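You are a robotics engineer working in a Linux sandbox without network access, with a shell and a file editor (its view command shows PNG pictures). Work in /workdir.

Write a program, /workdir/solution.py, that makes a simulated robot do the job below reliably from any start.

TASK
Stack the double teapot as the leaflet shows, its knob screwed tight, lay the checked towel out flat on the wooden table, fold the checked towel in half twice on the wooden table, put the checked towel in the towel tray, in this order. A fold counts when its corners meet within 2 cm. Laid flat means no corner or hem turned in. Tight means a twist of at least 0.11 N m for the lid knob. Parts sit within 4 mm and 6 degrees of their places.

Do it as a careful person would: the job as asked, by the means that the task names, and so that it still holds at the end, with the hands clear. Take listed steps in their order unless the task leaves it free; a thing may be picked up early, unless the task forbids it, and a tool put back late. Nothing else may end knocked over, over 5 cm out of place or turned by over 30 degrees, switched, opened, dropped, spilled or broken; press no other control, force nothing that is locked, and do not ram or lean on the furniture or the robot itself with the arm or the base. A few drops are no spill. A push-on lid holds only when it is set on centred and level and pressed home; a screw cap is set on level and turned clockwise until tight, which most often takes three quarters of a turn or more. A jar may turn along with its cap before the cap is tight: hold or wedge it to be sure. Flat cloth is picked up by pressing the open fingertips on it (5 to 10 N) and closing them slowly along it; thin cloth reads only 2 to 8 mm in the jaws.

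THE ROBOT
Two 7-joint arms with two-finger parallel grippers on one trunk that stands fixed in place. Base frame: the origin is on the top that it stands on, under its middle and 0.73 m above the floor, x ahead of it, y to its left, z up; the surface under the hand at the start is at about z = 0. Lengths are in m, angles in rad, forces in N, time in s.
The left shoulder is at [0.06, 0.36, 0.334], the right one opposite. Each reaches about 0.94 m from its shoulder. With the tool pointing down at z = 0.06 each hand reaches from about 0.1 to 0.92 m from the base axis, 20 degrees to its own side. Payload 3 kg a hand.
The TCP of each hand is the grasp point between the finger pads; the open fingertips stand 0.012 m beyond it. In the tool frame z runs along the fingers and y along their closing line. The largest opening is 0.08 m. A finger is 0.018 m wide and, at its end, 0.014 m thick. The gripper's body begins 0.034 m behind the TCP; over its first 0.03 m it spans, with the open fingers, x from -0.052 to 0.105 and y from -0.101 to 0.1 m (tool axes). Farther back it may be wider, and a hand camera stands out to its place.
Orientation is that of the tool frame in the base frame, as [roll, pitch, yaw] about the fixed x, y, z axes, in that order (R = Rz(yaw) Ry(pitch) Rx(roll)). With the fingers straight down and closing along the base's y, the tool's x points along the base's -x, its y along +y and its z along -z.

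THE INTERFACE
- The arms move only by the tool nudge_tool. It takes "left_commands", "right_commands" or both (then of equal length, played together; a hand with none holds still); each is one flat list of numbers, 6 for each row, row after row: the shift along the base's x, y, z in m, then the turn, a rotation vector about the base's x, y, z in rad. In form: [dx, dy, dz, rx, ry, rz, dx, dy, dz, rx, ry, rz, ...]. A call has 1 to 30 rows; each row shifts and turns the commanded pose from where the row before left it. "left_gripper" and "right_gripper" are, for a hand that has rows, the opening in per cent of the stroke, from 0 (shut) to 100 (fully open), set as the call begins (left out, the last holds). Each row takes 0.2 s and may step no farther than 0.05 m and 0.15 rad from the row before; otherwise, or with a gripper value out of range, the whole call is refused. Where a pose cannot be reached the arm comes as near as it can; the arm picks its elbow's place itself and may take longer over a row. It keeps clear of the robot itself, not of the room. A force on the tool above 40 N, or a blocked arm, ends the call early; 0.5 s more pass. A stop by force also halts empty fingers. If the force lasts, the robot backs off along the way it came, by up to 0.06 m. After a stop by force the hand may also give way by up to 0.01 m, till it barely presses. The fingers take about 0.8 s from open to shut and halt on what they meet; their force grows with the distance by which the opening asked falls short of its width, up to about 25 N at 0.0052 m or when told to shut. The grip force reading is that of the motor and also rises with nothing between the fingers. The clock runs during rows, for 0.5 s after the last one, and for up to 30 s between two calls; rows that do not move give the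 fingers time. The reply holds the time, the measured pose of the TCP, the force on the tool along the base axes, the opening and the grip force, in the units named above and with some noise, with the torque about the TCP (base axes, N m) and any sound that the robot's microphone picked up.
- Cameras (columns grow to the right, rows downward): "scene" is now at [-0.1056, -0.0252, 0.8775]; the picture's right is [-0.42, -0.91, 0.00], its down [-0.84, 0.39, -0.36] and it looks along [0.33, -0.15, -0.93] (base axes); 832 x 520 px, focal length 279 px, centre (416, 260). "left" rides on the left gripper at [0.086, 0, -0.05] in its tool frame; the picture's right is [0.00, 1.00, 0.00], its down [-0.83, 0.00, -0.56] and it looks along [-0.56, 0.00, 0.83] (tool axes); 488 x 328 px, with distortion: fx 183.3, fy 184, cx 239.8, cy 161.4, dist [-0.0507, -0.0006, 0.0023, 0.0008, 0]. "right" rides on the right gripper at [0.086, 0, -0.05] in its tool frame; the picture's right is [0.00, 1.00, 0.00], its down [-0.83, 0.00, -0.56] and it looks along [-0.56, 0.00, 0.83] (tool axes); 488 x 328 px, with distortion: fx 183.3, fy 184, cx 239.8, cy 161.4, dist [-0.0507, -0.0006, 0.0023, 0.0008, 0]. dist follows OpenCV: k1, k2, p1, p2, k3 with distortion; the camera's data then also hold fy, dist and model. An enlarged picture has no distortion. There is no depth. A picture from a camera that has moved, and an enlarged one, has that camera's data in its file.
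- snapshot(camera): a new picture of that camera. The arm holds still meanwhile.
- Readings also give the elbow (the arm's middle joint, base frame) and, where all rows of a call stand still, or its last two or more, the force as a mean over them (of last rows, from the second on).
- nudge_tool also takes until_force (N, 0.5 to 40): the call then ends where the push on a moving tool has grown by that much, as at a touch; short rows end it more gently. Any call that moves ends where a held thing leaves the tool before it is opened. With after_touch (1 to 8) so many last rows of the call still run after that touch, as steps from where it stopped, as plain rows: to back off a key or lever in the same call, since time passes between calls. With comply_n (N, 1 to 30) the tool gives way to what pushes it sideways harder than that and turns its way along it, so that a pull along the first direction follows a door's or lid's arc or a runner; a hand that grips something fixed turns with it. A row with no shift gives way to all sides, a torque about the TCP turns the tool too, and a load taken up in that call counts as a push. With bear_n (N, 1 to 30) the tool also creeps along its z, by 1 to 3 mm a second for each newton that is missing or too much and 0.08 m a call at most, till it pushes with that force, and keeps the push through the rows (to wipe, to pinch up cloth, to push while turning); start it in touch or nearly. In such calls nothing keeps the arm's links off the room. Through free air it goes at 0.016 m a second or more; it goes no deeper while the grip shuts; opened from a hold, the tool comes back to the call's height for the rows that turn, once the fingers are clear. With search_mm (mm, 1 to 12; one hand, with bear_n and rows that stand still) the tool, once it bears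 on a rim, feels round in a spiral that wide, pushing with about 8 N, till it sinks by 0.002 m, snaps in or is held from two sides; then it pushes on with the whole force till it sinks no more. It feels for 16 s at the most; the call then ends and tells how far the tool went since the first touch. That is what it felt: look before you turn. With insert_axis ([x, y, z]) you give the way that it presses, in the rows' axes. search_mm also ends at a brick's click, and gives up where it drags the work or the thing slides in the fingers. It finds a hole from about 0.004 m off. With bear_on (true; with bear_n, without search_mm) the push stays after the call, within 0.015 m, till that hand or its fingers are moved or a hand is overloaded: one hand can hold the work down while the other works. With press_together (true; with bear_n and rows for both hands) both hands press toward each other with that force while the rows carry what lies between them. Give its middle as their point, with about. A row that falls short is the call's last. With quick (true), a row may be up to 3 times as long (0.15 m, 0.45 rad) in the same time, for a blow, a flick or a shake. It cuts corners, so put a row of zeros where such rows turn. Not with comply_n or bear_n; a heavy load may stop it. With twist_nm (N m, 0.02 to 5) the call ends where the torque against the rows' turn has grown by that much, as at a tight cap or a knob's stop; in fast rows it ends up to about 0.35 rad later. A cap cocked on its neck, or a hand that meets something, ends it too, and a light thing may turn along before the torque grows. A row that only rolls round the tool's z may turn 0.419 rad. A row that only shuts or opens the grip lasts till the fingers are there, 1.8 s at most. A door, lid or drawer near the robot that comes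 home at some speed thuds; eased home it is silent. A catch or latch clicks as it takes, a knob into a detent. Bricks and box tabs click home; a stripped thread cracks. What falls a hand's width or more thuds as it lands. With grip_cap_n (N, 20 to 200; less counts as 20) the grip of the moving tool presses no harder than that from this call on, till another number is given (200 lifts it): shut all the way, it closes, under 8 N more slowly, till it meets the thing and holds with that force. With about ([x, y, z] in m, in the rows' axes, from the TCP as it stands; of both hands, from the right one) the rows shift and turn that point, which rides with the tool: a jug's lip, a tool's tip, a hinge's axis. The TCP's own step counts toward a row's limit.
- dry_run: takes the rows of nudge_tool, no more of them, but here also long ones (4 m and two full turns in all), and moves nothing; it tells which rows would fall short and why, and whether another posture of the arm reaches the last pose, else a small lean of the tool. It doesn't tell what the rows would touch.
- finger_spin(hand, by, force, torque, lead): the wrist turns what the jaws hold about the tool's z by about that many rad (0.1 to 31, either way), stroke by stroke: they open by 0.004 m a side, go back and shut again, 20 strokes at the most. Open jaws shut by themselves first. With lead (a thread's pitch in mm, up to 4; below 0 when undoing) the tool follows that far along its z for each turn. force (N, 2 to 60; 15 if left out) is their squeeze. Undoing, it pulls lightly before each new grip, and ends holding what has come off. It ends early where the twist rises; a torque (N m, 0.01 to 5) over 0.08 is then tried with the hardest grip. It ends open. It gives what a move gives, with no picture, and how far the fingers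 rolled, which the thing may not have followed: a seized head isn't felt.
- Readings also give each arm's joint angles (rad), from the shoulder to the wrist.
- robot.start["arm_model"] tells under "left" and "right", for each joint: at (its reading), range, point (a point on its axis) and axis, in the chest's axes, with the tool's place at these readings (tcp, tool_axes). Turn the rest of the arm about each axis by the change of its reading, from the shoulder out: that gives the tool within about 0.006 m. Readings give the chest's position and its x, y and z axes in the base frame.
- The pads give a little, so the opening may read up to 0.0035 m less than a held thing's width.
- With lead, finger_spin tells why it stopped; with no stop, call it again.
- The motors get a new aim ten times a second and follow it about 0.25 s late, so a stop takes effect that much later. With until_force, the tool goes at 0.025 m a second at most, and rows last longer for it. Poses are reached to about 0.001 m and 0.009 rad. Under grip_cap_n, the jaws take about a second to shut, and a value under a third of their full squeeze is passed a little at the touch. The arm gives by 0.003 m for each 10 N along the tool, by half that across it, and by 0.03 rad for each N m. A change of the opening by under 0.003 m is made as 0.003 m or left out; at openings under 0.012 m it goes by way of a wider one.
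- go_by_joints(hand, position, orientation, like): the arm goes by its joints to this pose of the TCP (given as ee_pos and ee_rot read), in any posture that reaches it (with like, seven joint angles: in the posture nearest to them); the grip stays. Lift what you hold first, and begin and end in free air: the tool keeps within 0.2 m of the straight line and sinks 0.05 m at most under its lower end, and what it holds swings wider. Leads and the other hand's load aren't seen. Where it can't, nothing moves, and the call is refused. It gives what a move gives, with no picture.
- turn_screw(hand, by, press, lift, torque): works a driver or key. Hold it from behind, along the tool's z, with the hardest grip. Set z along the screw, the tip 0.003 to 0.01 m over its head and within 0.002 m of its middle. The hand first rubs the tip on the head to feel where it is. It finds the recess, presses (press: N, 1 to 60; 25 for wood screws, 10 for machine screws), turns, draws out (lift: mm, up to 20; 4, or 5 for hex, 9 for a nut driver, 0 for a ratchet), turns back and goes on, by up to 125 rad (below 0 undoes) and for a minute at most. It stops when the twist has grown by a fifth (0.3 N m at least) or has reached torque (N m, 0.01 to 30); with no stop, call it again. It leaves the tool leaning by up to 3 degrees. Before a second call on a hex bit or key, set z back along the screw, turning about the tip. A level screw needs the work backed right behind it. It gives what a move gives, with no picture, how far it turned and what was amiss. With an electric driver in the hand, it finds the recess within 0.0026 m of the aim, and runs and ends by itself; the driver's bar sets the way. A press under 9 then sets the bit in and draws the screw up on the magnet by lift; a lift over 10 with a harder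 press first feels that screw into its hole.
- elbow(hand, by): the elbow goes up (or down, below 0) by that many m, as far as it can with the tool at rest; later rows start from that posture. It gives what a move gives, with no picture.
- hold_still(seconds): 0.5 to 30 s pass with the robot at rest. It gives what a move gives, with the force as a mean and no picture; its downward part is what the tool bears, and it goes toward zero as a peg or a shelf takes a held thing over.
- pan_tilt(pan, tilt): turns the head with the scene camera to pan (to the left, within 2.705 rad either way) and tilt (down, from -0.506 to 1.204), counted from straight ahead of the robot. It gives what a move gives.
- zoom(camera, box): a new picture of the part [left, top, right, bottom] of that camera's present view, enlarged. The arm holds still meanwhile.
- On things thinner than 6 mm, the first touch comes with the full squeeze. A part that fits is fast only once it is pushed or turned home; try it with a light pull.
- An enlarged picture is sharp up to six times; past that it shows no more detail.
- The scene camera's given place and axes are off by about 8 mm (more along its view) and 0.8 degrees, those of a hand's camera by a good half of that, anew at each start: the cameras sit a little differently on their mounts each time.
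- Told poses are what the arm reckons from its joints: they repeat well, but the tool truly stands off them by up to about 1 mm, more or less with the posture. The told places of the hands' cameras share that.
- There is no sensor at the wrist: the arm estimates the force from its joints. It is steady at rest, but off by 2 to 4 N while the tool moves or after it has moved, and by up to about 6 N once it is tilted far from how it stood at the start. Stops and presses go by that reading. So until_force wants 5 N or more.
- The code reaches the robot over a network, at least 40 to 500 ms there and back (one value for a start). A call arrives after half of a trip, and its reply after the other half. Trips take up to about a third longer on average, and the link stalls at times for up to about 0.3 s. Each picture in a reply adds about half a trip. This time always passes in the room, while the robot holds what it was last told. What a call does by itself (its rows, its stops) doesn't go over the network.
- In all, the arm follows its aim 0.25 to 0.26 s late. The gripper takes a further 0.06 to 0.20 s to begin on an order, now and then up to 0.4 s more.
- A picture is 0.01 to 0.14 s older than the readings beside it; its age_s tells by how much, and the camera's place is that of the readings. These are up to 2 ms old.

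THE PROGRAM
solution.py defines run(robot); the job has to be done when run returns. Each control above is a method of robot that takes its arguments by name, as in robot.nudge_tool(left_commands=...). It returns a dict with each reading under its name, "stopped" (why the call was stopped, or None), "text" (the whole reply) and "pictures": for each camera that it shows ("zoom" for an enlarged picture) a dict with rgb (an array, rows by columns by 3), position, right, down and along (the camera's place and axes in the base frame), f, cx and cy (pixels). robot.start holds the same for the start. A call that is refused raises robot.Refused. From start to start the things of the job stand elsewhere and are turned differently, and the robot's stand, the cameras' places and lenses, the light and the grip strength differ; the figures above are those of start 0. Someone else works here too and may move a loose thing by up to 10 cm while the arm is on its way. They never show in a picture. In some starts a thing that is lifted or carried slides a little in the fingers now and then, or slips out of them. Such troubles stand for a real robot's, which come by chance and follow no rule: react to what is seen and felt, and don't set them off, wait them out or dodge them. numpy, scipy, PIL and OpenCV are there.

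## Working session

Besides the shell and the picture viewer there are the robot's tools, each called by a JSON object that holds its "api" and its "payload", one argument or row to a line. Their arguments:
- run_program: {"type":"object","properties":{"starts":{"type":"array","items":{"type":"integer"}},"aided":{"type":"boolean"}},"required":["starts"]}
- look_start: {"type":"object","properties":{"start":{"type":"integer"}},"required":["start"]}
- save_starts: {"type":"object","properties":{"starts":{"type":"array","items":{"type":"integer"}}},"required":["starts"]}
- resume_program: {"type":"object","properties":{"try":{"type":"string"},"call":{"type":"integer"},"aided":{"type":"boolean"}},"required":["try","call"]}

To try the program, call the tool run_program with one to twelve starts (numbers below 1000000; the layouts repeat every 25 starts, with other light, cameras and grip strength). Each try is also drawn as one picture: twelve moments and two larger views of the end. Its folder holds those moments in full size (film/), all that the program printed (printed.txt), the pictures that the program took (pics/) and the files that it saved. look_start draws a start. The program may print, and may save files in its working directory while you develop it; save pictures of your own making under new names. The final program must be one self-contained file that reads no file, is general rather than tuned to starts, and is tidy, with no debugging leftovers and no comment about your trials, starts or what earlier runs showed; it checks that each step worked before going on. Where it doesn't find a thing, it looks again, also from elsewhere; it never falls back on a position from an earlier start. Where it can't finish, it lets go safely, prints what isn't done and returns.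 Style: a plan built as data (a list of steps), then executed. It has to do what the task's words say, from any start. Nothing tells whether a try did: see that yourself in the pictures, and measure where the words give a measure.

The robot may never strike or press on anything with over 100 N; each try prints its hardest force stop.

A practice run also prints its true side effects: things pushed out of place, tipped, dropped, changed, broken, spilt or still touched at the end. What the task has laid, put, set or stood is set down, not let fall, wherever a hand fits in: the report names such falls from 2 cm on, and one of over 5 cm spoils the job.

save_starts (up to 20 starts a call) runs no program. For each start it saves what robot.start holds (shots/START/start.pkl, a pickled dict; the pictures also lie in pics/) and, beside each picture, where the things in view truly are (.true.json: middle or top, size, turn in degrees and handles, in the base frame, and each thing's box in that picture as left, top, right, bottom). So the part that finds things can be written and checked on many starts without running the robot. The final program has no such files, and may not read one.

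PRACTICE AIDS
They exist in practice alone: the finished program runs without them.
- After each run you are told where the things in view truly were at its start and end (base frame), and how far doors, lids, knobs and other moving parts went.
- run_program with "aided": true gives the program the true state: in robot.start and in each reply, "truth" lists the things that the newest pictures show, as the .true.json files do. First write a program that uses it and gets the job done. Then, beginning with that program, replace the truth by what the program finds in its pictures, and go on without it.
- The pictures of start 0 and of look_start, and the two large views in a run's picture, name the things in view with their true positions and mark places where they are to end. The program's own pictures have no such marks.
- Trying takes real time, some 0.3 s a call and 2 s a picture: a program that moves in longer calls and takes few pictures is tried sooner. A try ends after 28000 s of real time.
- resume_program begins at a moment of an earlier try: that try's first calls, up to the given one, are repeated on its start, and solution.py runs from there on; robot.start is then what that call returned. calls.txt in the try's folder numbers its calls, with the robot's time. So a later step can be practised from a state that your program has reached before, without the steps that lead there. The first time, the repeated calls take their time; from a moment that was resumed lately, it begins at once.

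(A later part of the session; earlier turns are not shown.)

```bash
cd /workdir && cat src/i_grasp.py src/j_teapot.py src/z_plan.py
```

```text
# ---------------------------------------------------------------- taking and setting down the teapot's parts

# touch: height on the part at which the fingers take it; base: what it goes on; rise: its foot above that of its base.
Handling = namedtuple("Handling", "touch width base rise")
HANDLING = {TEAPOT: Handling(0.073, 0.060, KETTLE, 0.092), STRAINER: Handling(0.050, 0.059, TEAPOT, 0.037),
            LID: Handling(0.030, 0.004, STRAINER, 0.048), COLLAR: Handling(0.006, 0.0285, LID, 0.022),
            KNOB: Handling(0.012, 0.025, LID, 0.032)}
Load = namedtuple("Load", "kind pose")
SMALL_LEANS, ALL_LEANS = (0, 10, 20), (0, 10, 20, 35, 45, 55, 67, 80, 90)


def opening(kind):
    return min(STROKE, max(HANDLING[kind].width + 0.018, 0.03))


def backed_off(kind, tool):
    """The tool drawn back till the fingers are clear of the part."""
    return shifted(tool, -tool.R[:, 2] * (kind.height - HANDLING[kind].touch + 0.022))


def holds(arm):
    if arm.load is not None and abs(arm.gap - HANDLING[arm.load.kind].width + 0.0005) > 0.0025 + 0.03 * arm.gap:
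        arm.load = None
    return arm.load is not None


def crowding(scene, kind, tool, points):
    """The cost of working at a pose: 0 with room to spare, infinite where the arm cannot."""
    arm = scene.right
    poses = [tool, backed_off(kind, tool)]
    if not all(arm.reaches(pose) for pose in poses):
        return np.inf
    room = min(scene.room(arm, pose, opening(kind), points) for pose in poses)
    return np.inf if room < 0.002 else 150 * max(0.014 - room, 0)


def choose_grasp(scene, kind, pose, things, leans=SMALL_LEANS, onward=lambda load: 0):
    """The cheapest way to take a part from among these things, or None; onward tells the cost of what follows."""
    arm, axis = scene.right, pose.R[:, 2]
    beneath = scene.stacked if pose.p[2] > 0.06 else []
    points = np.vstack([scene.obstacles(things, [kind] + beneath)] + [carry(pose, limb) for limb in kind.hulls[1:] if kind.limbs])
    level = unit(np.cross(UP, axis) + [1e-6, 0, 0])
    options = []
    for spin, lean in itertools.product(rad(np.arange(0, 360, 15)), {rad(way * lean) for lean in leans for way in (1, -1)}):
        closing = turn(axis * spin) @ level
        pointing = turn(closing * lean) @ -axis
        R, deep = np.column_stack([np.cross(closing, pointing), closing, pointing]), abs(lean) > 0.5
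        for aside in (0, -0.005, 0.005) if pointing[2] < -0.6 and abs(closing[2]) < 0.45 else ():
            tool = Pose(pose.p + axis * HANDLING[kind].touch + R @ [aside, 0, 0 if deep else -0.007], R)
            awkward = 6 * abs(lean) + 3 * abs(closing[2]) + 2 * (1 + pointing[2]) + 500 * abs(aside)
            options.append((awkward + 0.2 * abs(arm.roll(tool) - arm.roll(arm.pose)), tool, 0.009 if deep else 0.0035))
    cheapest, choice = np.inf, None
    for cost, tool, spare in sorted(options, key=lambda option: option[0]):
        if cost > cheapest:
            break
        lift = max(0.001 - min(scene.headroom(tool, gap)[0] for gap in (opening(kind), HANDLING[kind].width)), 0)
        if lift < spare:
            tool = shifted(tool, -lift * tool.R[:, 2])
            cost += 400 * lift + crowding(scene, kind, tool, points)
            cost += onward(Load(kind, compose(inverse(tool), pose))) if cost < cheapest else 0
            if cost < cheapest:
                cheapest, choice = cost, tool
    return choice


def choose_setting(scene, load, goals, points):
    """The cost and the tool's pose for the easiest of these poses of the held part."""
    arm = scene.right
    tools = [compose(goal, inverse(load.pose)) for goal in goals]
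    costs = [crowding(scene, load.kind, tool, points) + 0.2 * abs(arm.roll(tool) - arm.roll(arm.pose)) + max(abs(arm.roll(tool)) - 2.2, 0) for tool in tools]
    return min(costs), tools[int(np.argmin(costs))]


def spun(pose):
    return [Pose(pose.p, turned(angle) @ pose.R) for angle in rad(np.arange(0, 360, 20))]


def feel_way(arm, goal, beyond=0.0, force=6.0):
    """Moves straight to the goal, and up to beyond past it, till it touches; tells whether it got to the goal."""
    way = unit(goal.p - arm.pose.p)
    for more in (0, 1.5, 3):
        rest = goal.p + beyond * way - arm.pose.p
        arm.nudge(rest, int(norm(rest) / 0.004) + 1, until_force=force + more)
        if (goal.p - arm.pose.p) @ way < 0.003:
            return True
    return False


def pick(scene, kind, tool):
    """Takes a part and lifts it, after a last look that it is still where it was."""
    arm, pose = scene.right, scene.things[kind]
    scene.travel(arm, backed_off(kind, tool), gap=STROKE)
    score, seen = fit(kind, [pose], [look(arm, ball(carry(pose, kind.centre), 1.3 * norm(kind.solid - kind.centre).max()))], 0.004, 0, FLAT)
    if score < 0.25 or norm(seen.p - pose.p) > 0.003:
        raise Trouble("the %s is no longer where it was" % kind.name)
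    tool = shifted(tool, seen.p - pose.p)
    arm.go(backed_off(kind, tool), gap=opening(kind))
    if not feel_way(arm, tool, force=9.0):
        raise Trouble("the fingers met something above the " + kind.name)
    arm.set_gap(0)
    local = compose(inverse(arm.pose), seen)
    arm.load = Load(kind, shifted(local, [0, -carry(local, UP * HANDLING[kind].touch)[1], 0]))
    if holds(arm):
        del scene.things[kind]
        arm.go(within_reach(arm, shifted(arm.pose, UP * (0.06 if pose.p[2] > 0.06 else 0.03))), speed=0.1)
    if not holds(arm):
        scene.things[kind] = pose
        raise Trouble("the fingers missed the " + kind.name)


def release(scene):
    """Lets go of the part where it is and draws the fingers off it."""
    arm, kind = scene.right, scene.right.load.kind
    scene.things[kind], arm.load = compose(arm.pose, arm.load.pose), None
    arm.set_gap(opening(kind))
    arm.go(backed_off(kind, arm.pose), speed=0.1)


def seen_in_hand(scene, view):
    """Corrects the held part's pose in the hand where a picture shows that it has slid or swung."""
    arm, kind = scene.right, scene.right.load.kind
    pose = compose(arm.pose, arm.load.pose)
    unmoved = quality(kind.edges, refine(kind.edges, pose, [view], (0.0002, 0.0002, 0.0001, 0.003, 0.003, 1e-4), (0.001, 0.0006)), [view])
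    swung = [about(pose, UP * HANDLING[kind].touch, turn(arm.load.pose.R[1] * angle)) for angle in rad([0, -5, 5, -10, 10, -17, 17])]
    found = fit(kind, swung, [view], 0.006, 0.006, thorough=True)[1]
    if quality(kind.edges, found, [view]) > max(unmoved + 0.06, 0.3):
        arm.load = Load(kind, compose(inverse(arm.pose), found))
    hide_thing([view], kind, compose(arm.pose, arm.load.pose))


def free_places(scene, kind, things):
    """Upright poses on bare, flat wood from which the part is easily taken while these things stand."""
    arm, table = scene.right, scene.table
    spots = GRID[::5, ::5][grown(table.bare, -(kind.radius + 0.02) / CELL)[::5, ::5]]
    spots[:, 2] = BOARD_TOP * (scene.off_board(spots) < 0)
    size = norm(kind.solid[:, :2]).max()
    apart = cKDTree(scene.obstacles(without=[kind])[:, :2]).query(spots[:, :2])[0] - size
    spots = spots[(np.abs(scene.off_board(spots)) > kind.radius + 0.01) & (apart > 0.03) & (spots @ table.out < table.edge - 0.07)]
    costs = norm(spots - scene.things[KETTLE].p) + 3 * np.maximum(np.abs(norm((spots - arm.shoulder)[:, :2]) - 0.52) - 0.12, 0)
    places = (Pose(spot, np.eye(3)) for spot in spots[np.argsort(costs)][:150:2])
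    return list(itertools.islice((place for place in places if choose_grasp(scene, kind, place, things, (0,))), 8))


def set_down(scene, goals):
    """Sets the held part down at the easiest of these poses."""
    arm, kind = scene.right, scene.right.load.kind
    cost, tool = choose_setting(scene, arm.load, goals, scene.obstacles())
    if np.isinf(cost):
        raise Trouble("no room to set the %s down" % kind.name)
    scene.travel(arm, shifted(tool, UP * 0.02))
    feel_way(arm, tool, 0.006)
    release(scene)


def set_aside(scene, kind, things):
    """Moves a part to a handy place, upright if the hand can do that in one go, else turned so that it can next time."""
    pose, points = scene.things[kind], scene.obstacles(without=[kind])
    places = free_places(scene, kind, things)
    upright = [goal for place in places for goal in spun(place)]
    lying = []
    for place, aside in itertools.product(places, (0, -0.8, 0.8)):
        R = turned(scene.right.azimuth(place.p) + np.pi + aside - bearing(pose.R[:, 2])) @ pose.R
        lying.append(Pose(at_height(place.p - R @ kind.centre, place.p[2] - (kind.solid @ R[2]).min()), R))
    for goals in (upright, lying) if places else ():
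        costs = {}

        def onward(load):
            key = tuple(load.pose.R[:, 2].round(2))
            if key not in costs:
                costs[key] = choose_setting(scene, load, goals, points)[0]
            return costs[key]

        tool = choose_grasp(scene, kind, pose, scene.things, ALL_LEANS, onward)
        if tool is not None:
            pick(scene, kind, tool)
            return set_down(scene, goals)
    raise Trouble("no way to take the " + kind.name)


# ---------------------------------------------------------------- the teapot

SCREW_STROKE, ROLL_START = 5.2, -3.3
GIVE = 0.00046
STUD_FOOT = 0.217


def seat_of(kind, things):
    """The pose that a part is to have in the stack."""
    base = HANDLING[kind].base
    mouth = carry(things[base], UP * base.height)
    return Pose(mouth + UP * (HANDLING[kind].rise - base.height), turned(bearing(things[KETTLE].R[:, 0])))


def settings(scene, kind):
    seat = seat_of(kind, scene.things)
    return [seat] if kind.limbs else spun(seat)


def finished_stack(scene):
    """The things as they will stand when all is stacked."""
    things = dict(scene.things)
    for kind in HANDLING:
        things[kind] = things[kind] if kind in scene.stacked else seat_of(kind, things)
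    return things


def clear_the_way(scene):
    """Moves the parts that the growing stack would put out of the arm's reach."""
    stack = finished_stack(scene)
    for index, kind in list(enumerate(HANDLING))[1:]:
        things = dict(scene.things)
        things.update({earlier: stack[earlier] for earlier in list(HANDLING)[:index]})

        def blocked():
            return choose_grasp(scene, kind, scene.things[kind], things) is None

        if kind not in scene.things or tilt_of(scene.things[kind]) > rad(35) or blocked():
            for _ in range(4):
                locate(scene, kind)
                if not blocked():
                    break
                set_aside(scene, kind, things)


def fetch(scene, kind):
    """Takes a part in such a way that it can be put in its place."""
    for _ in range(3):
        pose, points = locate(scene, kind), scene.obstacles(without=scene.stacked + [kind])
        goals = settings(scene, kind)[::3]
        tool = choose_grasp(scene, kind, pose, scene.things, onward=lambda load: choose_setting(scene, load, goals, points)[0])
        if tool is not None:
            return pick(scene, kind, tool)
        set_aside(scene, kind, scene.things)
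    raise Trouble("no way to take the " + kind.name)


def find_stack_again(scene):
    """Looks from higher up for the stack, which is not where it was."""
    arm, top = scene.right, scene.stacked[-1]
    pose = scene.things[top]
    scene.travel(arm, within_reach(arm, Pose(carry(pose, UP * (top.height + 0.2)) - 0.09 * arm.pose.R[:, 0], arm.pose.R)))
    view = look(arm, ball(carry(pose, top.centre), 0.17))
    if arm.load is not None:
        hide_thing([view], arm.load.kind, compose(arm.pose, arm.load.pose))
    score, found = fit(top, [scan(top.edges, pose, [view], 0.004, 0.12, 0)[1]], [view], 0.005, 0, FLAT)
    if score < 0.25:
        raise Trouble("the %s is not in view" % top.name)
    for kind in scene.stacked:
        scene.things[kind] = shifted(scene.things[kind], found.p - pose.p)
    if top.limbs:
        scene.things[top] = with_limbs(top, found, [view])[1]


def line_up(scene, kind):
    """Brings the held part over its place, measuring both in one picture; gives the tool's pose with the part seated."""
    arm, base = scene.right, HANDLING[kind].base
    for attempt in range(3):
        cost, tool = choose_setting(scene, arm.load, settings(scene, kind), scene.obstacles(without=scene.stacked))
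        if np.isinf(cost):
            raise Trouble("the %s cannot be brought to its place as it is held" % kind.name)
        hover = UP * (base.height - HANDLING[kind].rise + 0.012)
        scene.travel(arm, shifted(tool, hover - 1.1 * kind.radius * unit(at_height(tool.R[:, 0], 0))))
        if not holds(arm):
            raise Trouble("the %s has left the fingers" % kind.name)
        held = compose(arm.pose, arm.load.pose)
        view = look(arm, np.vstack([carry(held, 1.15 * kind.hulls[0]), carry(scene.things[base], base.edges[1][1] * [1.2, 1.2, 1])]))
        seen_in_hand(scene, view)
        score, found = fit(base, [scene.things[base]], [view], 0.005, 0, FLAT)
        if score > SURE:
            scene.things[base] = found
            held, seat = compose(arm.pose, arm.load.pose), seat_of(kind, scene.things)
            R = seat.R if kind.limbs else swing(held.R[:, 2], UP) @ held.R
            tool = compose(Pose(seat.p, R), inverse(arm.load.pose))
            arm.go(shifted(tool, hover), speed=0.1)
            arm.go(shifted(tool, hover - UP * 0.006))
            return tool
        find_stack_again(scene)
    raise Trouble("the %s is not clearly seen" % base.name)


def stack(scene, kind):
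    """Puts a part in its place in the stack and checks that it sits there."""
    arm = scene.right
    if not holds(arm):
        fetch(scene, kind)
    for _ in range(3):
        seated = line_up(scene, kind)
        if feel_way(arm, seated, 0.005):
            break
        arm.go(shifted(arm.pose, UP * 0.025), speed=0.1)
    else:
        raise Trouble("the %s does not go into its place" % kind.name)
    release(scene)
    if not inspect(scene, kind, scene.things[kind]):
        raise Trouble("the %s is not on the stack" % kind.name)
    pose, seat = scene.things[kind], seat_of(kind, scene.things)
    off = carry(pose, kind.centre) - carry(seat, kind.centre)
    askew = norm(rotvec(pose.R @ seat.R.T)) if kind.limbs else tilt_of(pose)
    if norm(off[:2]) > 0.0035 or abs(off[2]) > 0.0035 or askew > rad(5 if kind.radius > 0.02 else 9):
        raise Trouble("the %s does not sit right" % kind.name)
    scene.stacked.append(kind)


def screw_knob(scene):
    """Screws the knob down while pressing on it, which keeps the lid from turning along, and tries whether it is tight."""
    arm = scene.right
    stud = at_height(carry(scene.things[KNOB], KNOB.centre) + carry(scene.things[LID], UP * LID.height), 0) / 2 + UP * STUD_FOOT

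    def stroke(height, press, angle, **options):
        back = arm.reading("joint angles")[6] - (ROLL_START if angle > 2 else min(0.0, arm.reading("joint angles")[6]))
        arm.set_gap(0.038)
        arm.go(Pose(stud + UP * height, tool_rot(tool_yaw(arm.pose.R))))
        arm.nudge(0 * UP, int(back / 0.4) + 1, back)
        if abs(arm.set_gap(0) - HANDLING[KNOB].width) > 0.004:
            raise Trouble("the knob is not between the fingers")
        arm.nudge(-UP * GIVE * press, 2 + (press > 12), rest=int(press > 12))
        tight = arm.nudge(-UP * 0.0001 * angle, int(angle / (0.38 if angle > 2 else 0.12)) + 1, -angle, **options)
        arm.go(Pose(stud + UP * height, arm.pose.R), speed=0.02)
        return tight

    scene.travel(arm, Pose(stud + UP * 0.045, tool_rot(tool_yaw(arm.pose.R))), gap=0.038)
    for strokes in (5, 2, 2):
        for _ in range(strokes):
            stroke(0.019, 10, SCREW_STROKE)
        stroke(0.0135, 26, 1.2)
        if stroke(0.0135, 22, 0.5, twist_nm=0.13):
            break
    else:
        raise Trouble("the knob does not get tight")
    arm.set_gap(0.045)
    arm.go(shifted(arm.pose, UP * 0.05), speed=0.1)


# ---------------------------------------------------------------- the plan

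Step = namedtuple("Step", "name action arguments tries")
PLAN = [
    Step("find the things", survey, (), 3),
    Step("move parts that would be hard to reach", clear_the_way, (), 4),
    Step("set the teapot on the kettle", stack, (TEAPOT,), 5),
    Step("put the strainer in the teapot", stack, (STRAINER,), 5),
    Step("put the lid on the strainer", stack, (LID,), 5),
    Step("put the collar on the stud", stack, (COLLAR,), 5),
    Step("put the knob on the stud", stack, (KNOB,), 5),
    Step("screw the knob tight", screw_knob, (), 2),
    Step("find the tray", find_the_tray, (), 2),
    Step("lay the towel out flat", lay_flat, (), 6),
    Step("fold the towel once", fold_once, (), 6),
    Step("fold the towel again", fold_twice, (), 6),
    Step("put the towel in the tray", put_in_tray, (), 4),
]


def back_off(scene):
    """Draws the hands up from whatever went wrong; empty fingers open first."""
    for arm in (scene.right, scene.left):
        if arm.pose.p[2] < 0.3:
            if not holds(arm):
                arm.set_gap(min(arm.gap + 0.015, STROKE))
            arm.go(within_reach(arm, shifted(arm.pose, -0.04 * arm.pose.R[:, 2])), speed=0.1)


def let_go(scene):
    """Sets down what is still held."""
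    if holds(scene.right):
        kind = scene.right.load.kind
        set_down(scene, [goal for place in free_places(scene, kind, scene.things) for goal in spun(place)])


def trouble_with(scene, name, action, *arguments):
    """Runs an action; gives what went wrong, or None."""
    try:
        action(scene, *arguments)
    except (Trouble, scene.rig.robot.Refused) as trouble:
        print("%s: %s" % (name, trouble))
        return trouble
    return None


def carry_out(scene, plan):
    """Works through the steps, repeating those that fail or come undone; gives the steps that are left."""
    index, failures = 0, [0] * len(plan)
    while index < len(plan) and failures[index] < plan[index].tries:
        step = plan[index]
        trouble = trouble_with(scene, step.name, step.action, *step.arguments)
        if trouble is None:
            index += 1
        elif isinstance(trouble, Undone):
            index -= 1
        else:
            failures[index] += 1
            scene.outline = None
            for remedy in (put_down, back_off):
                trouble_with(scene, "backing off", remedy)
    return plan[index:]


def run(robot):
    scene = Scene(robot)
    left = carry_out(scene, PLAN)
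    trouble_with(scene, "letting go", let_go)
    print("Not done: " + "; ".join(step.name for step in left) if left else "The job is done.")
```

```bash
cd /workdir && cat src/k_outline.py src/l_cloth.py
```

```text
# ---------------------------------------------------------------- seeing the towel

LONG, SHORT = 0.392, 0.292
STEP = 0.002


class Outline:
    """The towel's border, anticlockwise in even steps, as far as a view shows it."""

    def __init__(self, view, middle, reach, colour="cloth", cell=0.0015, height=0.003):
        axis = np.arange(-reach, reach, cell)
        points = at_height(middle, height) + np.stack(np.meshgrid(axis, axis, [0.0]), -1)[:, :, 0]
        checks = grown(view.paint("check", points), -0.002 / cell)
        mask = view.paint(colour, points) & grown(checks, 0.03 / cell)
        for cells in (-1, 3, -2):
            mask = grown(mask, cells * round(0.0015 / cell))
        mask = largest(mask)
        if mask.sum() * cell ** 2 < 0.001:
            raise Trouble("the towel is not in view")
        border = max(cv2.findContours(mask.astype(np.uint8), cv2.RETR_EXTERNAL, cv2.CHAIN_APPROX_NONE)[0], key=len)[::-1, 0]
        line = gaussian_filter1d(points[border[:, 1], border[:, 0]] * [1, 1, 0], 0.002 / cell, axis=0, mode="wrap")
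        run = np.r_[0, np.cumsum(norm(np.diff(line, axis=0)))]
        picks = np.searchsorted(run, np.arange(0, run[-1], STEP))
        clear = grown(np.pad(view.sees(points)[1:-1, 1:-1], 1), -0.005 / cell)
        self.points, self.seen = line[picks], clear[border[picks, 1], border[picks, 0]]
        self.area, self.middle = cv2.contourArea(border) * cell ** 2, points[mask].mean(0) * [1, 1, 0]

    def between(self, first, last):
        return np.roll(self.points, -first, 0)[:(last - first) % len(self.points)]

    def tip(self, index):
        """The corner near a point of the border: where the lines of its two legs cross."""
        legs = [self.points[(index + side * np.arange(4, 20)) % len(self.points)] for side in (1, -1)]
        (a, u), (b, v) = [(leg.mean(0), unit(leg[8:].mean(0) - leg[:8].mean(0))) for leg in legs]
        crossing = np.cross(u, v)[2]
        return a + u * np.cross(b - a, v)[2] / crossing if crossing > 0.5 else self.points[index]

    def farthest(self, direction):
        return int(np.where(self.seen, self.points @ direction, -np.inf).argmax())

    def corners(self):
        """Where the border turns sharply outward."""
        ahead, behind = (unit(np.roll(self.points, -side * 18, 0) - self.points) for side in (1, -1))
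        angles = np.arctan2(np.cross(ahead, behind)[:, 2], (ahead * behind).sum(1)) % (2 * np.pi)
        return np.flatnonzero((angles == minimum_filter1d(angles, 36, mode="wrap")) & (angles < rad(118)) & self.seen)

    def corner_near(self, point):
        tips = [self.tip(index) for index in self.corners()]
        if not tips or norm(tips - point).min() > 0.04:
            raise Trouble("a corner of the towel is not where it should be")
        return tips[norm(tips - point).argmin()]

    def hems(self):
        """The short sides that lie stretched out, smoothest first, each as its two corners in clockwise order."""
        found = []
        for first, last in itertools.permutations(self.corners(), 2):
            ends, points = np.array([self.tip(last), self.tip(first)]), self.between(first, last)
            roughness = np.cross(unit(ends[1] - ends[0]), points - ends[0])[:, 2].std()
            if abs(norm(ends[1] - ends[0]) - SHORT) < 0.025 and roughness < 0.006:
                found.append((roughness + 0.2 * abs(norm(ends[1] - ends[0]) - SHORT), ends))
        return [ends for _, ends in sorted(found, key=lambda hem: hem[0])]

    def quadrangle(self, along):
        """The four corners, anticlockwise from the one that lies back along the direction and to its right."""
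        angle = rad(cv2.minAreaRect(self.points[:, :2].astype(np.float32))[2])
        angle = bearing(along) + wrap(4 * (angle - bearing(along))) / 4
        return np.array([self.tip(self.farthest(heading(angle + rad(45 + 90 * i)))) for i in (2, 3, 0, 1)])

    def misfit(self, corners):
        """How far the border is from the figure with these corners, and the corners from the border."""
        sides = np.min([segment_distance(self.points, a, b) for a, b in zip(corners, np.roll(corners, 1, 0))], axis=0)
        return max(sides.max(), cKDTree(self.points).query(corners)[0].max())

    def still_lies(self, arm, point):
        """Whether the arm's camera shows cloth and bare table round the point where the outline has them."""
        spots = at_height(point, 0.003) + sheet([-0.07, -0.07, 0], [0.14, 0, 0], [0, 0.14, 0], 0.005)
        view, border = look(arm, spots), self.points[:, :2].astype(np.float32)
        spots = spots[view.sees(spots)]
        depths = np.array([cv2.pointPolygonTest(border, spot[:2].tolist(), True) for spot in spots])
        bare = view.paint("wood", spots)
        return (bare & (depths > 0.008)).sum() + (view.paint("check", spots) & (depths < -0.022)).sum() < 10


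def sides_of(corners):
    """The lengths of a quadrangle's sides, from its first corner on."""
    return norm(np.roll(corners, -1, 0) - corners)


def corner_in_view(arm, near):
    """A corner of the towel that lies on the table, as the arm's camera sees it from where it is."""
    spots = at_height(near, 0.003) + sheet([-0.06, -0.06, 0], [0.12, 0, 0], [0, 0.12, 0], 0.01)
    return Outline(look(arm, spots), near, 0.07, "cool").corner_near(near)


def see_towel(scene, reach=0.25):
    """The towel's whole outline from above; also looks for it where it is not expected."""
    table = scene.table
    scene.travel(scene.left, PARKED, gap=STROKE)
    places = [scene.towel + a * table.along + b * table.out for a, b in ((0, 0), (-0.2, 0), (0.1, -0.15))]
    for height in (0.24 + reach / 2, 0.46, 0.46, 0.46):
        scene.travel(scene.right, overhead(scene, scene.towel, height), gap=STROKE)
        view = look_at_patch(scene, scene.towel, reach, reach)
        try:
            outline = Outline(view, scene.towel, 1.4 * reach)
        except Trouble:
            places.append(places.pop(0))
            scene.towel, reach = places[0], 0.35
            continue
        scene.towel, reach = outline.middle, max(reach, 0.3)
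        if outline.seen.all():
            return outline
    raise Trouble("the towel is not wholly in view")


# ---------------------------------------------------------------- handling cloth

TIPS, PINCH = 0.012, 0.05
CLOTH_GAP = 0.0012
# A scoop: the opening, how much higher the inner fingertip stands, how far the hand sinks after its touch and while it closes.
Scoop = namedtuple("Scoop", "gap step press sink")
END_SCOOP, SPINE_SCOOP = Scoop(0.076, 0.0036, 0.001, 0.0011), Scoop(0.05, 0.0, 0.003, 0.0)


def level(v):
    return unit(at_height(v, 0))


def leaning(direction, angle):
    return np.sin(angle) * direction - np.cos(angle) * UP


def grip_at(point, camera, lean=0.0):
    """The hand with its fingertips on a point of the table, its camera on the given side and its fingers leaning that way."""
    pointing = leaning(camera, lean)
    return Pose(at_height(point, 0.002) - TIPS * pointing, tool_rot(bearing(camera), pointing))


def workable(scene, arm, grip, points):
    poses = [grip, within_reach(arm, shifted(grip, UP * 0.05))]
    return arm.reaches(grip) and all(scene.room(arm, pose, PINCH, points) > 0.008 for pose in poses)


def persist(action, *arguments, **options):
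    """Repeats a move that a jolt of force on the cloth has cut short."""
    for _ in range(2):
        try:
            return action(*arguments, **options)
        except Trouble:
            continue
    return action(*arguments, **options)


def approach(scene, grips, gap=PINCH):
    """Brings the hands over their grips, and checks that the towel still lies there as it was seen."""
    for arm in sorted(grips, key=lambda arm: arm is scene.left):
        scene.travel(arm, within_reach(arm, shifted(grips[arm], UP * 0.05)), gap=gap)
    if scene.right in grips and not scene.outline.still_lies(scene.right, grips[scene.right].p):
        raise Trouble("the towel is no longer where it was")
    scene.rig.follow({arm: [shifted(grip, UP * 0.025)] for arm, grip in grips.items()})


def press_on(arm, grip, layers=1):
    """Lowers the fingertips till they bear on the cloth."""
    def lower(force):
        drop = arm.pose.p[2] - grip.p[2] + 0.007
        arm.nudge(-UP * drop, int(drop / 0.003) + 1, until_force=force)

    for force in (5, 6, 7):
        persist(lower, force)
        if arm.pose.p[2] < grip.p[2] + 0.002 + 0.002 * layers:
            return
    raise Trouble("the fingers met something above the towel")


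def pinch(scene, grips, layers=1, depth=0.001):
    """Presses the open fingertips on the cloth, closes them all at once and checks that each hand has some."""
    for arm, grip in grips.items():
        press_on(arm, grip, layers)
    persist(scene.rig.play, {arm: [np.r_[-UP * depth, 0, 0, 0]] for arm in grips})
    note(grips)
    persist(scene.rig.play, {arm: [np.zeros(6)] for arm in grips}, gap=0)
    scene.rig.play({arm: [np.r_[UP * 0.006, 0, 0, 0]] * 2 for arm in grips})
    check_held(grips)


def scoop_grip(kind, edge, outward, camera, lean=0.0):
    """The hand with one fingertip on the layers and the other, a little lower, on the table just outside their edge."""
    tilt = kind.step / (kind.gap + 0.014)
    pointing = unit(-UP - tilt * outward + np.tan(lean) * camera)
    height = (kind.gap / 2 + 0.014) * tilt + 0.009 * abs(lean)
    return Pose(at_height(edge - (kind.gap / 2 - 0.008) * outward, height) - TIPS * pointing, tool_rot(bearing(camera), pointing))


def scoop(scene, kind, grips, outward, steps=5):
    """Pins the layers with the inner finger while the outer one sweeps their edge up against it."""
    approach(scene, grips, kind.gap)
    for arm, grip in grips.items():
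        press_on(arm, grip, 3)
    persist(scene.rig.play, {arm: [np.r_[-kind.press * UP, 0, 0, 0]] for arm in grips})
    note(grips)
    probe(scene, "pinned")
    row = np.r_[-(outward * kind.gap / 2 + UP * kind.sink) / (2 * steps), 0, 0, 0]
    for gap in np.linspace(kind.gap, 0, steps + 1)[1:]:
        persist(scene.rig.play, {arm: [row] * 2 for arm in grips}, gap=gap)
        probe(scene, "gap %.3f" % gap)
    persist(scene.rig.play, {arm: [np.zeros(6)] for arm in grips})
    scene.rig.play({arm: [np.r_[UP * 0.006, 0, 0, 0]] * 2 for arm in grips})
    check_held(grips)


def check_held(arms):
    if any(arm.gap < CLOTH_GAP for arm in arms):
        raise Trouble("the towel is not between the fingers")


def let_lie(scene, arms, gap, by=0 * UP):
    """Opens the fingers and lifts them off the cloth."""
    scene.rig.play({arm: [np.r_[by / 2, 0, 0, 0]] * 2 + [np.zeros(6)] for arm in arms}, gap=gap)
    scene.rig.follow({arm: [within_reach(arm, shifted(arm.pose, UP * 0.07))] for arm in arms}, speed=0.1)


def put_down(scene):
    """Lays down whatever the fingers still have of the towel, so that it trails behind them."""
    table, arms = scene.table, [arm for arm in scene.arms if arm.load is None and CLOTH_GAP <= arm.gap < 0.014]
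    if arms:
        run = max(min(min(table.edge - 0.05 - arm.pose.p @ table.out, arm.pose.p[2] - 0.04) for arm in arms), 0)
        goals = {arm: Pose(at_height(arm.pose.p + run * table.out, min(arm.pose.p[2], 0.04)), tool_rot(tool_yaw(arm.pose.R))) for arm in arms}
        scene.rig.follow({arm: [within_reach(arm, goal)] for arm, goal in goals.items()}, speed=0.1)
        let_lie(scene, arms, PINCH)


def slide(scene, arm, grip, goal, gap=PINCH):
    """Slides the uppermost cloth under the fingertips."""
    scene.travel(arm, shifted(grip, UP * 0.03), gap=gap)
    press_on(arm, grip, 2)
    persist(arm.go, Pose(at_height(goal.p, arm.pose.p[2] - 0.0005), goal.R), speed=0.04)
    arm.go(within_reach(arm, shifted(arm.pose, UP * 0.04)), speed=0.1)


class Hold:
    """The hands that hold the towel, moved as one; way is the level direction in which they will lay it down."""

    def __init__(self, scene, arms, way=None, slack=0.0):
        self.rig, self.middle = scene.rig, np.mean([arm.pose.p for arm in arms], axis=0)
        self.way = np.cross(UP, level(arms[1].pose.p - arms[0].pose.p)) if way is None else way
        frame = inverse(self.frame(self.middle, self.way, 0))
        self.hands = {arm: compose(frame, shifted(arm.pose, slack / 2 * unit(self.middle - arm.pose.p))) for arm in arms}

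    @staticmethod
    def frame(middle, way, lean):
        return Pose(middle, turned(bearing(way)) @ turn([0, rad(lean), 0]))

    def poses(self, middle, way, lean=0):
        """The hands' poses; with a lean, in degrees, their fingers trail behind."""
        return {arm: compose(self.frame(middle, way, lean), own) for arm, own in self.hands.items()}

    def reaches(self, *stop):
        return all(arm.reaches(pose) for arm, pose in self.poses(*stop).items())

    def paths(self, stops):
        return {arm: [self.poses(*stop)[arm] for stop in stops] for arm in self.hands}

    def move(self, *stops, speed=0.12):
        self.rig.follow(self.paths(stops), speed=speed)
        check_held(self.hands)

    def drape(self, end, way, length, leans=(0, 0), drag=0.015, speed=0.08):
        """Lets the hanging cloth touch down, drags its lower end so that it trails, and lays it out behind the hands."""
        top = at_height(end - (length + drag) * way, length + 0.02)
        lean = next((lean for lean in range(leans[0], 70, 10) if self.reaches(top, way, lean)), leans[0])
        self.move((top, way, lean))
        self.move((top + (drag + 0.03) * way - 0.05 * UP, way, lean), (end - 0.02 * way + UP * 0.015, way, leans[1]), speed=speed)
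        self.move((end, way, leans[1]), speed=0.05)
```

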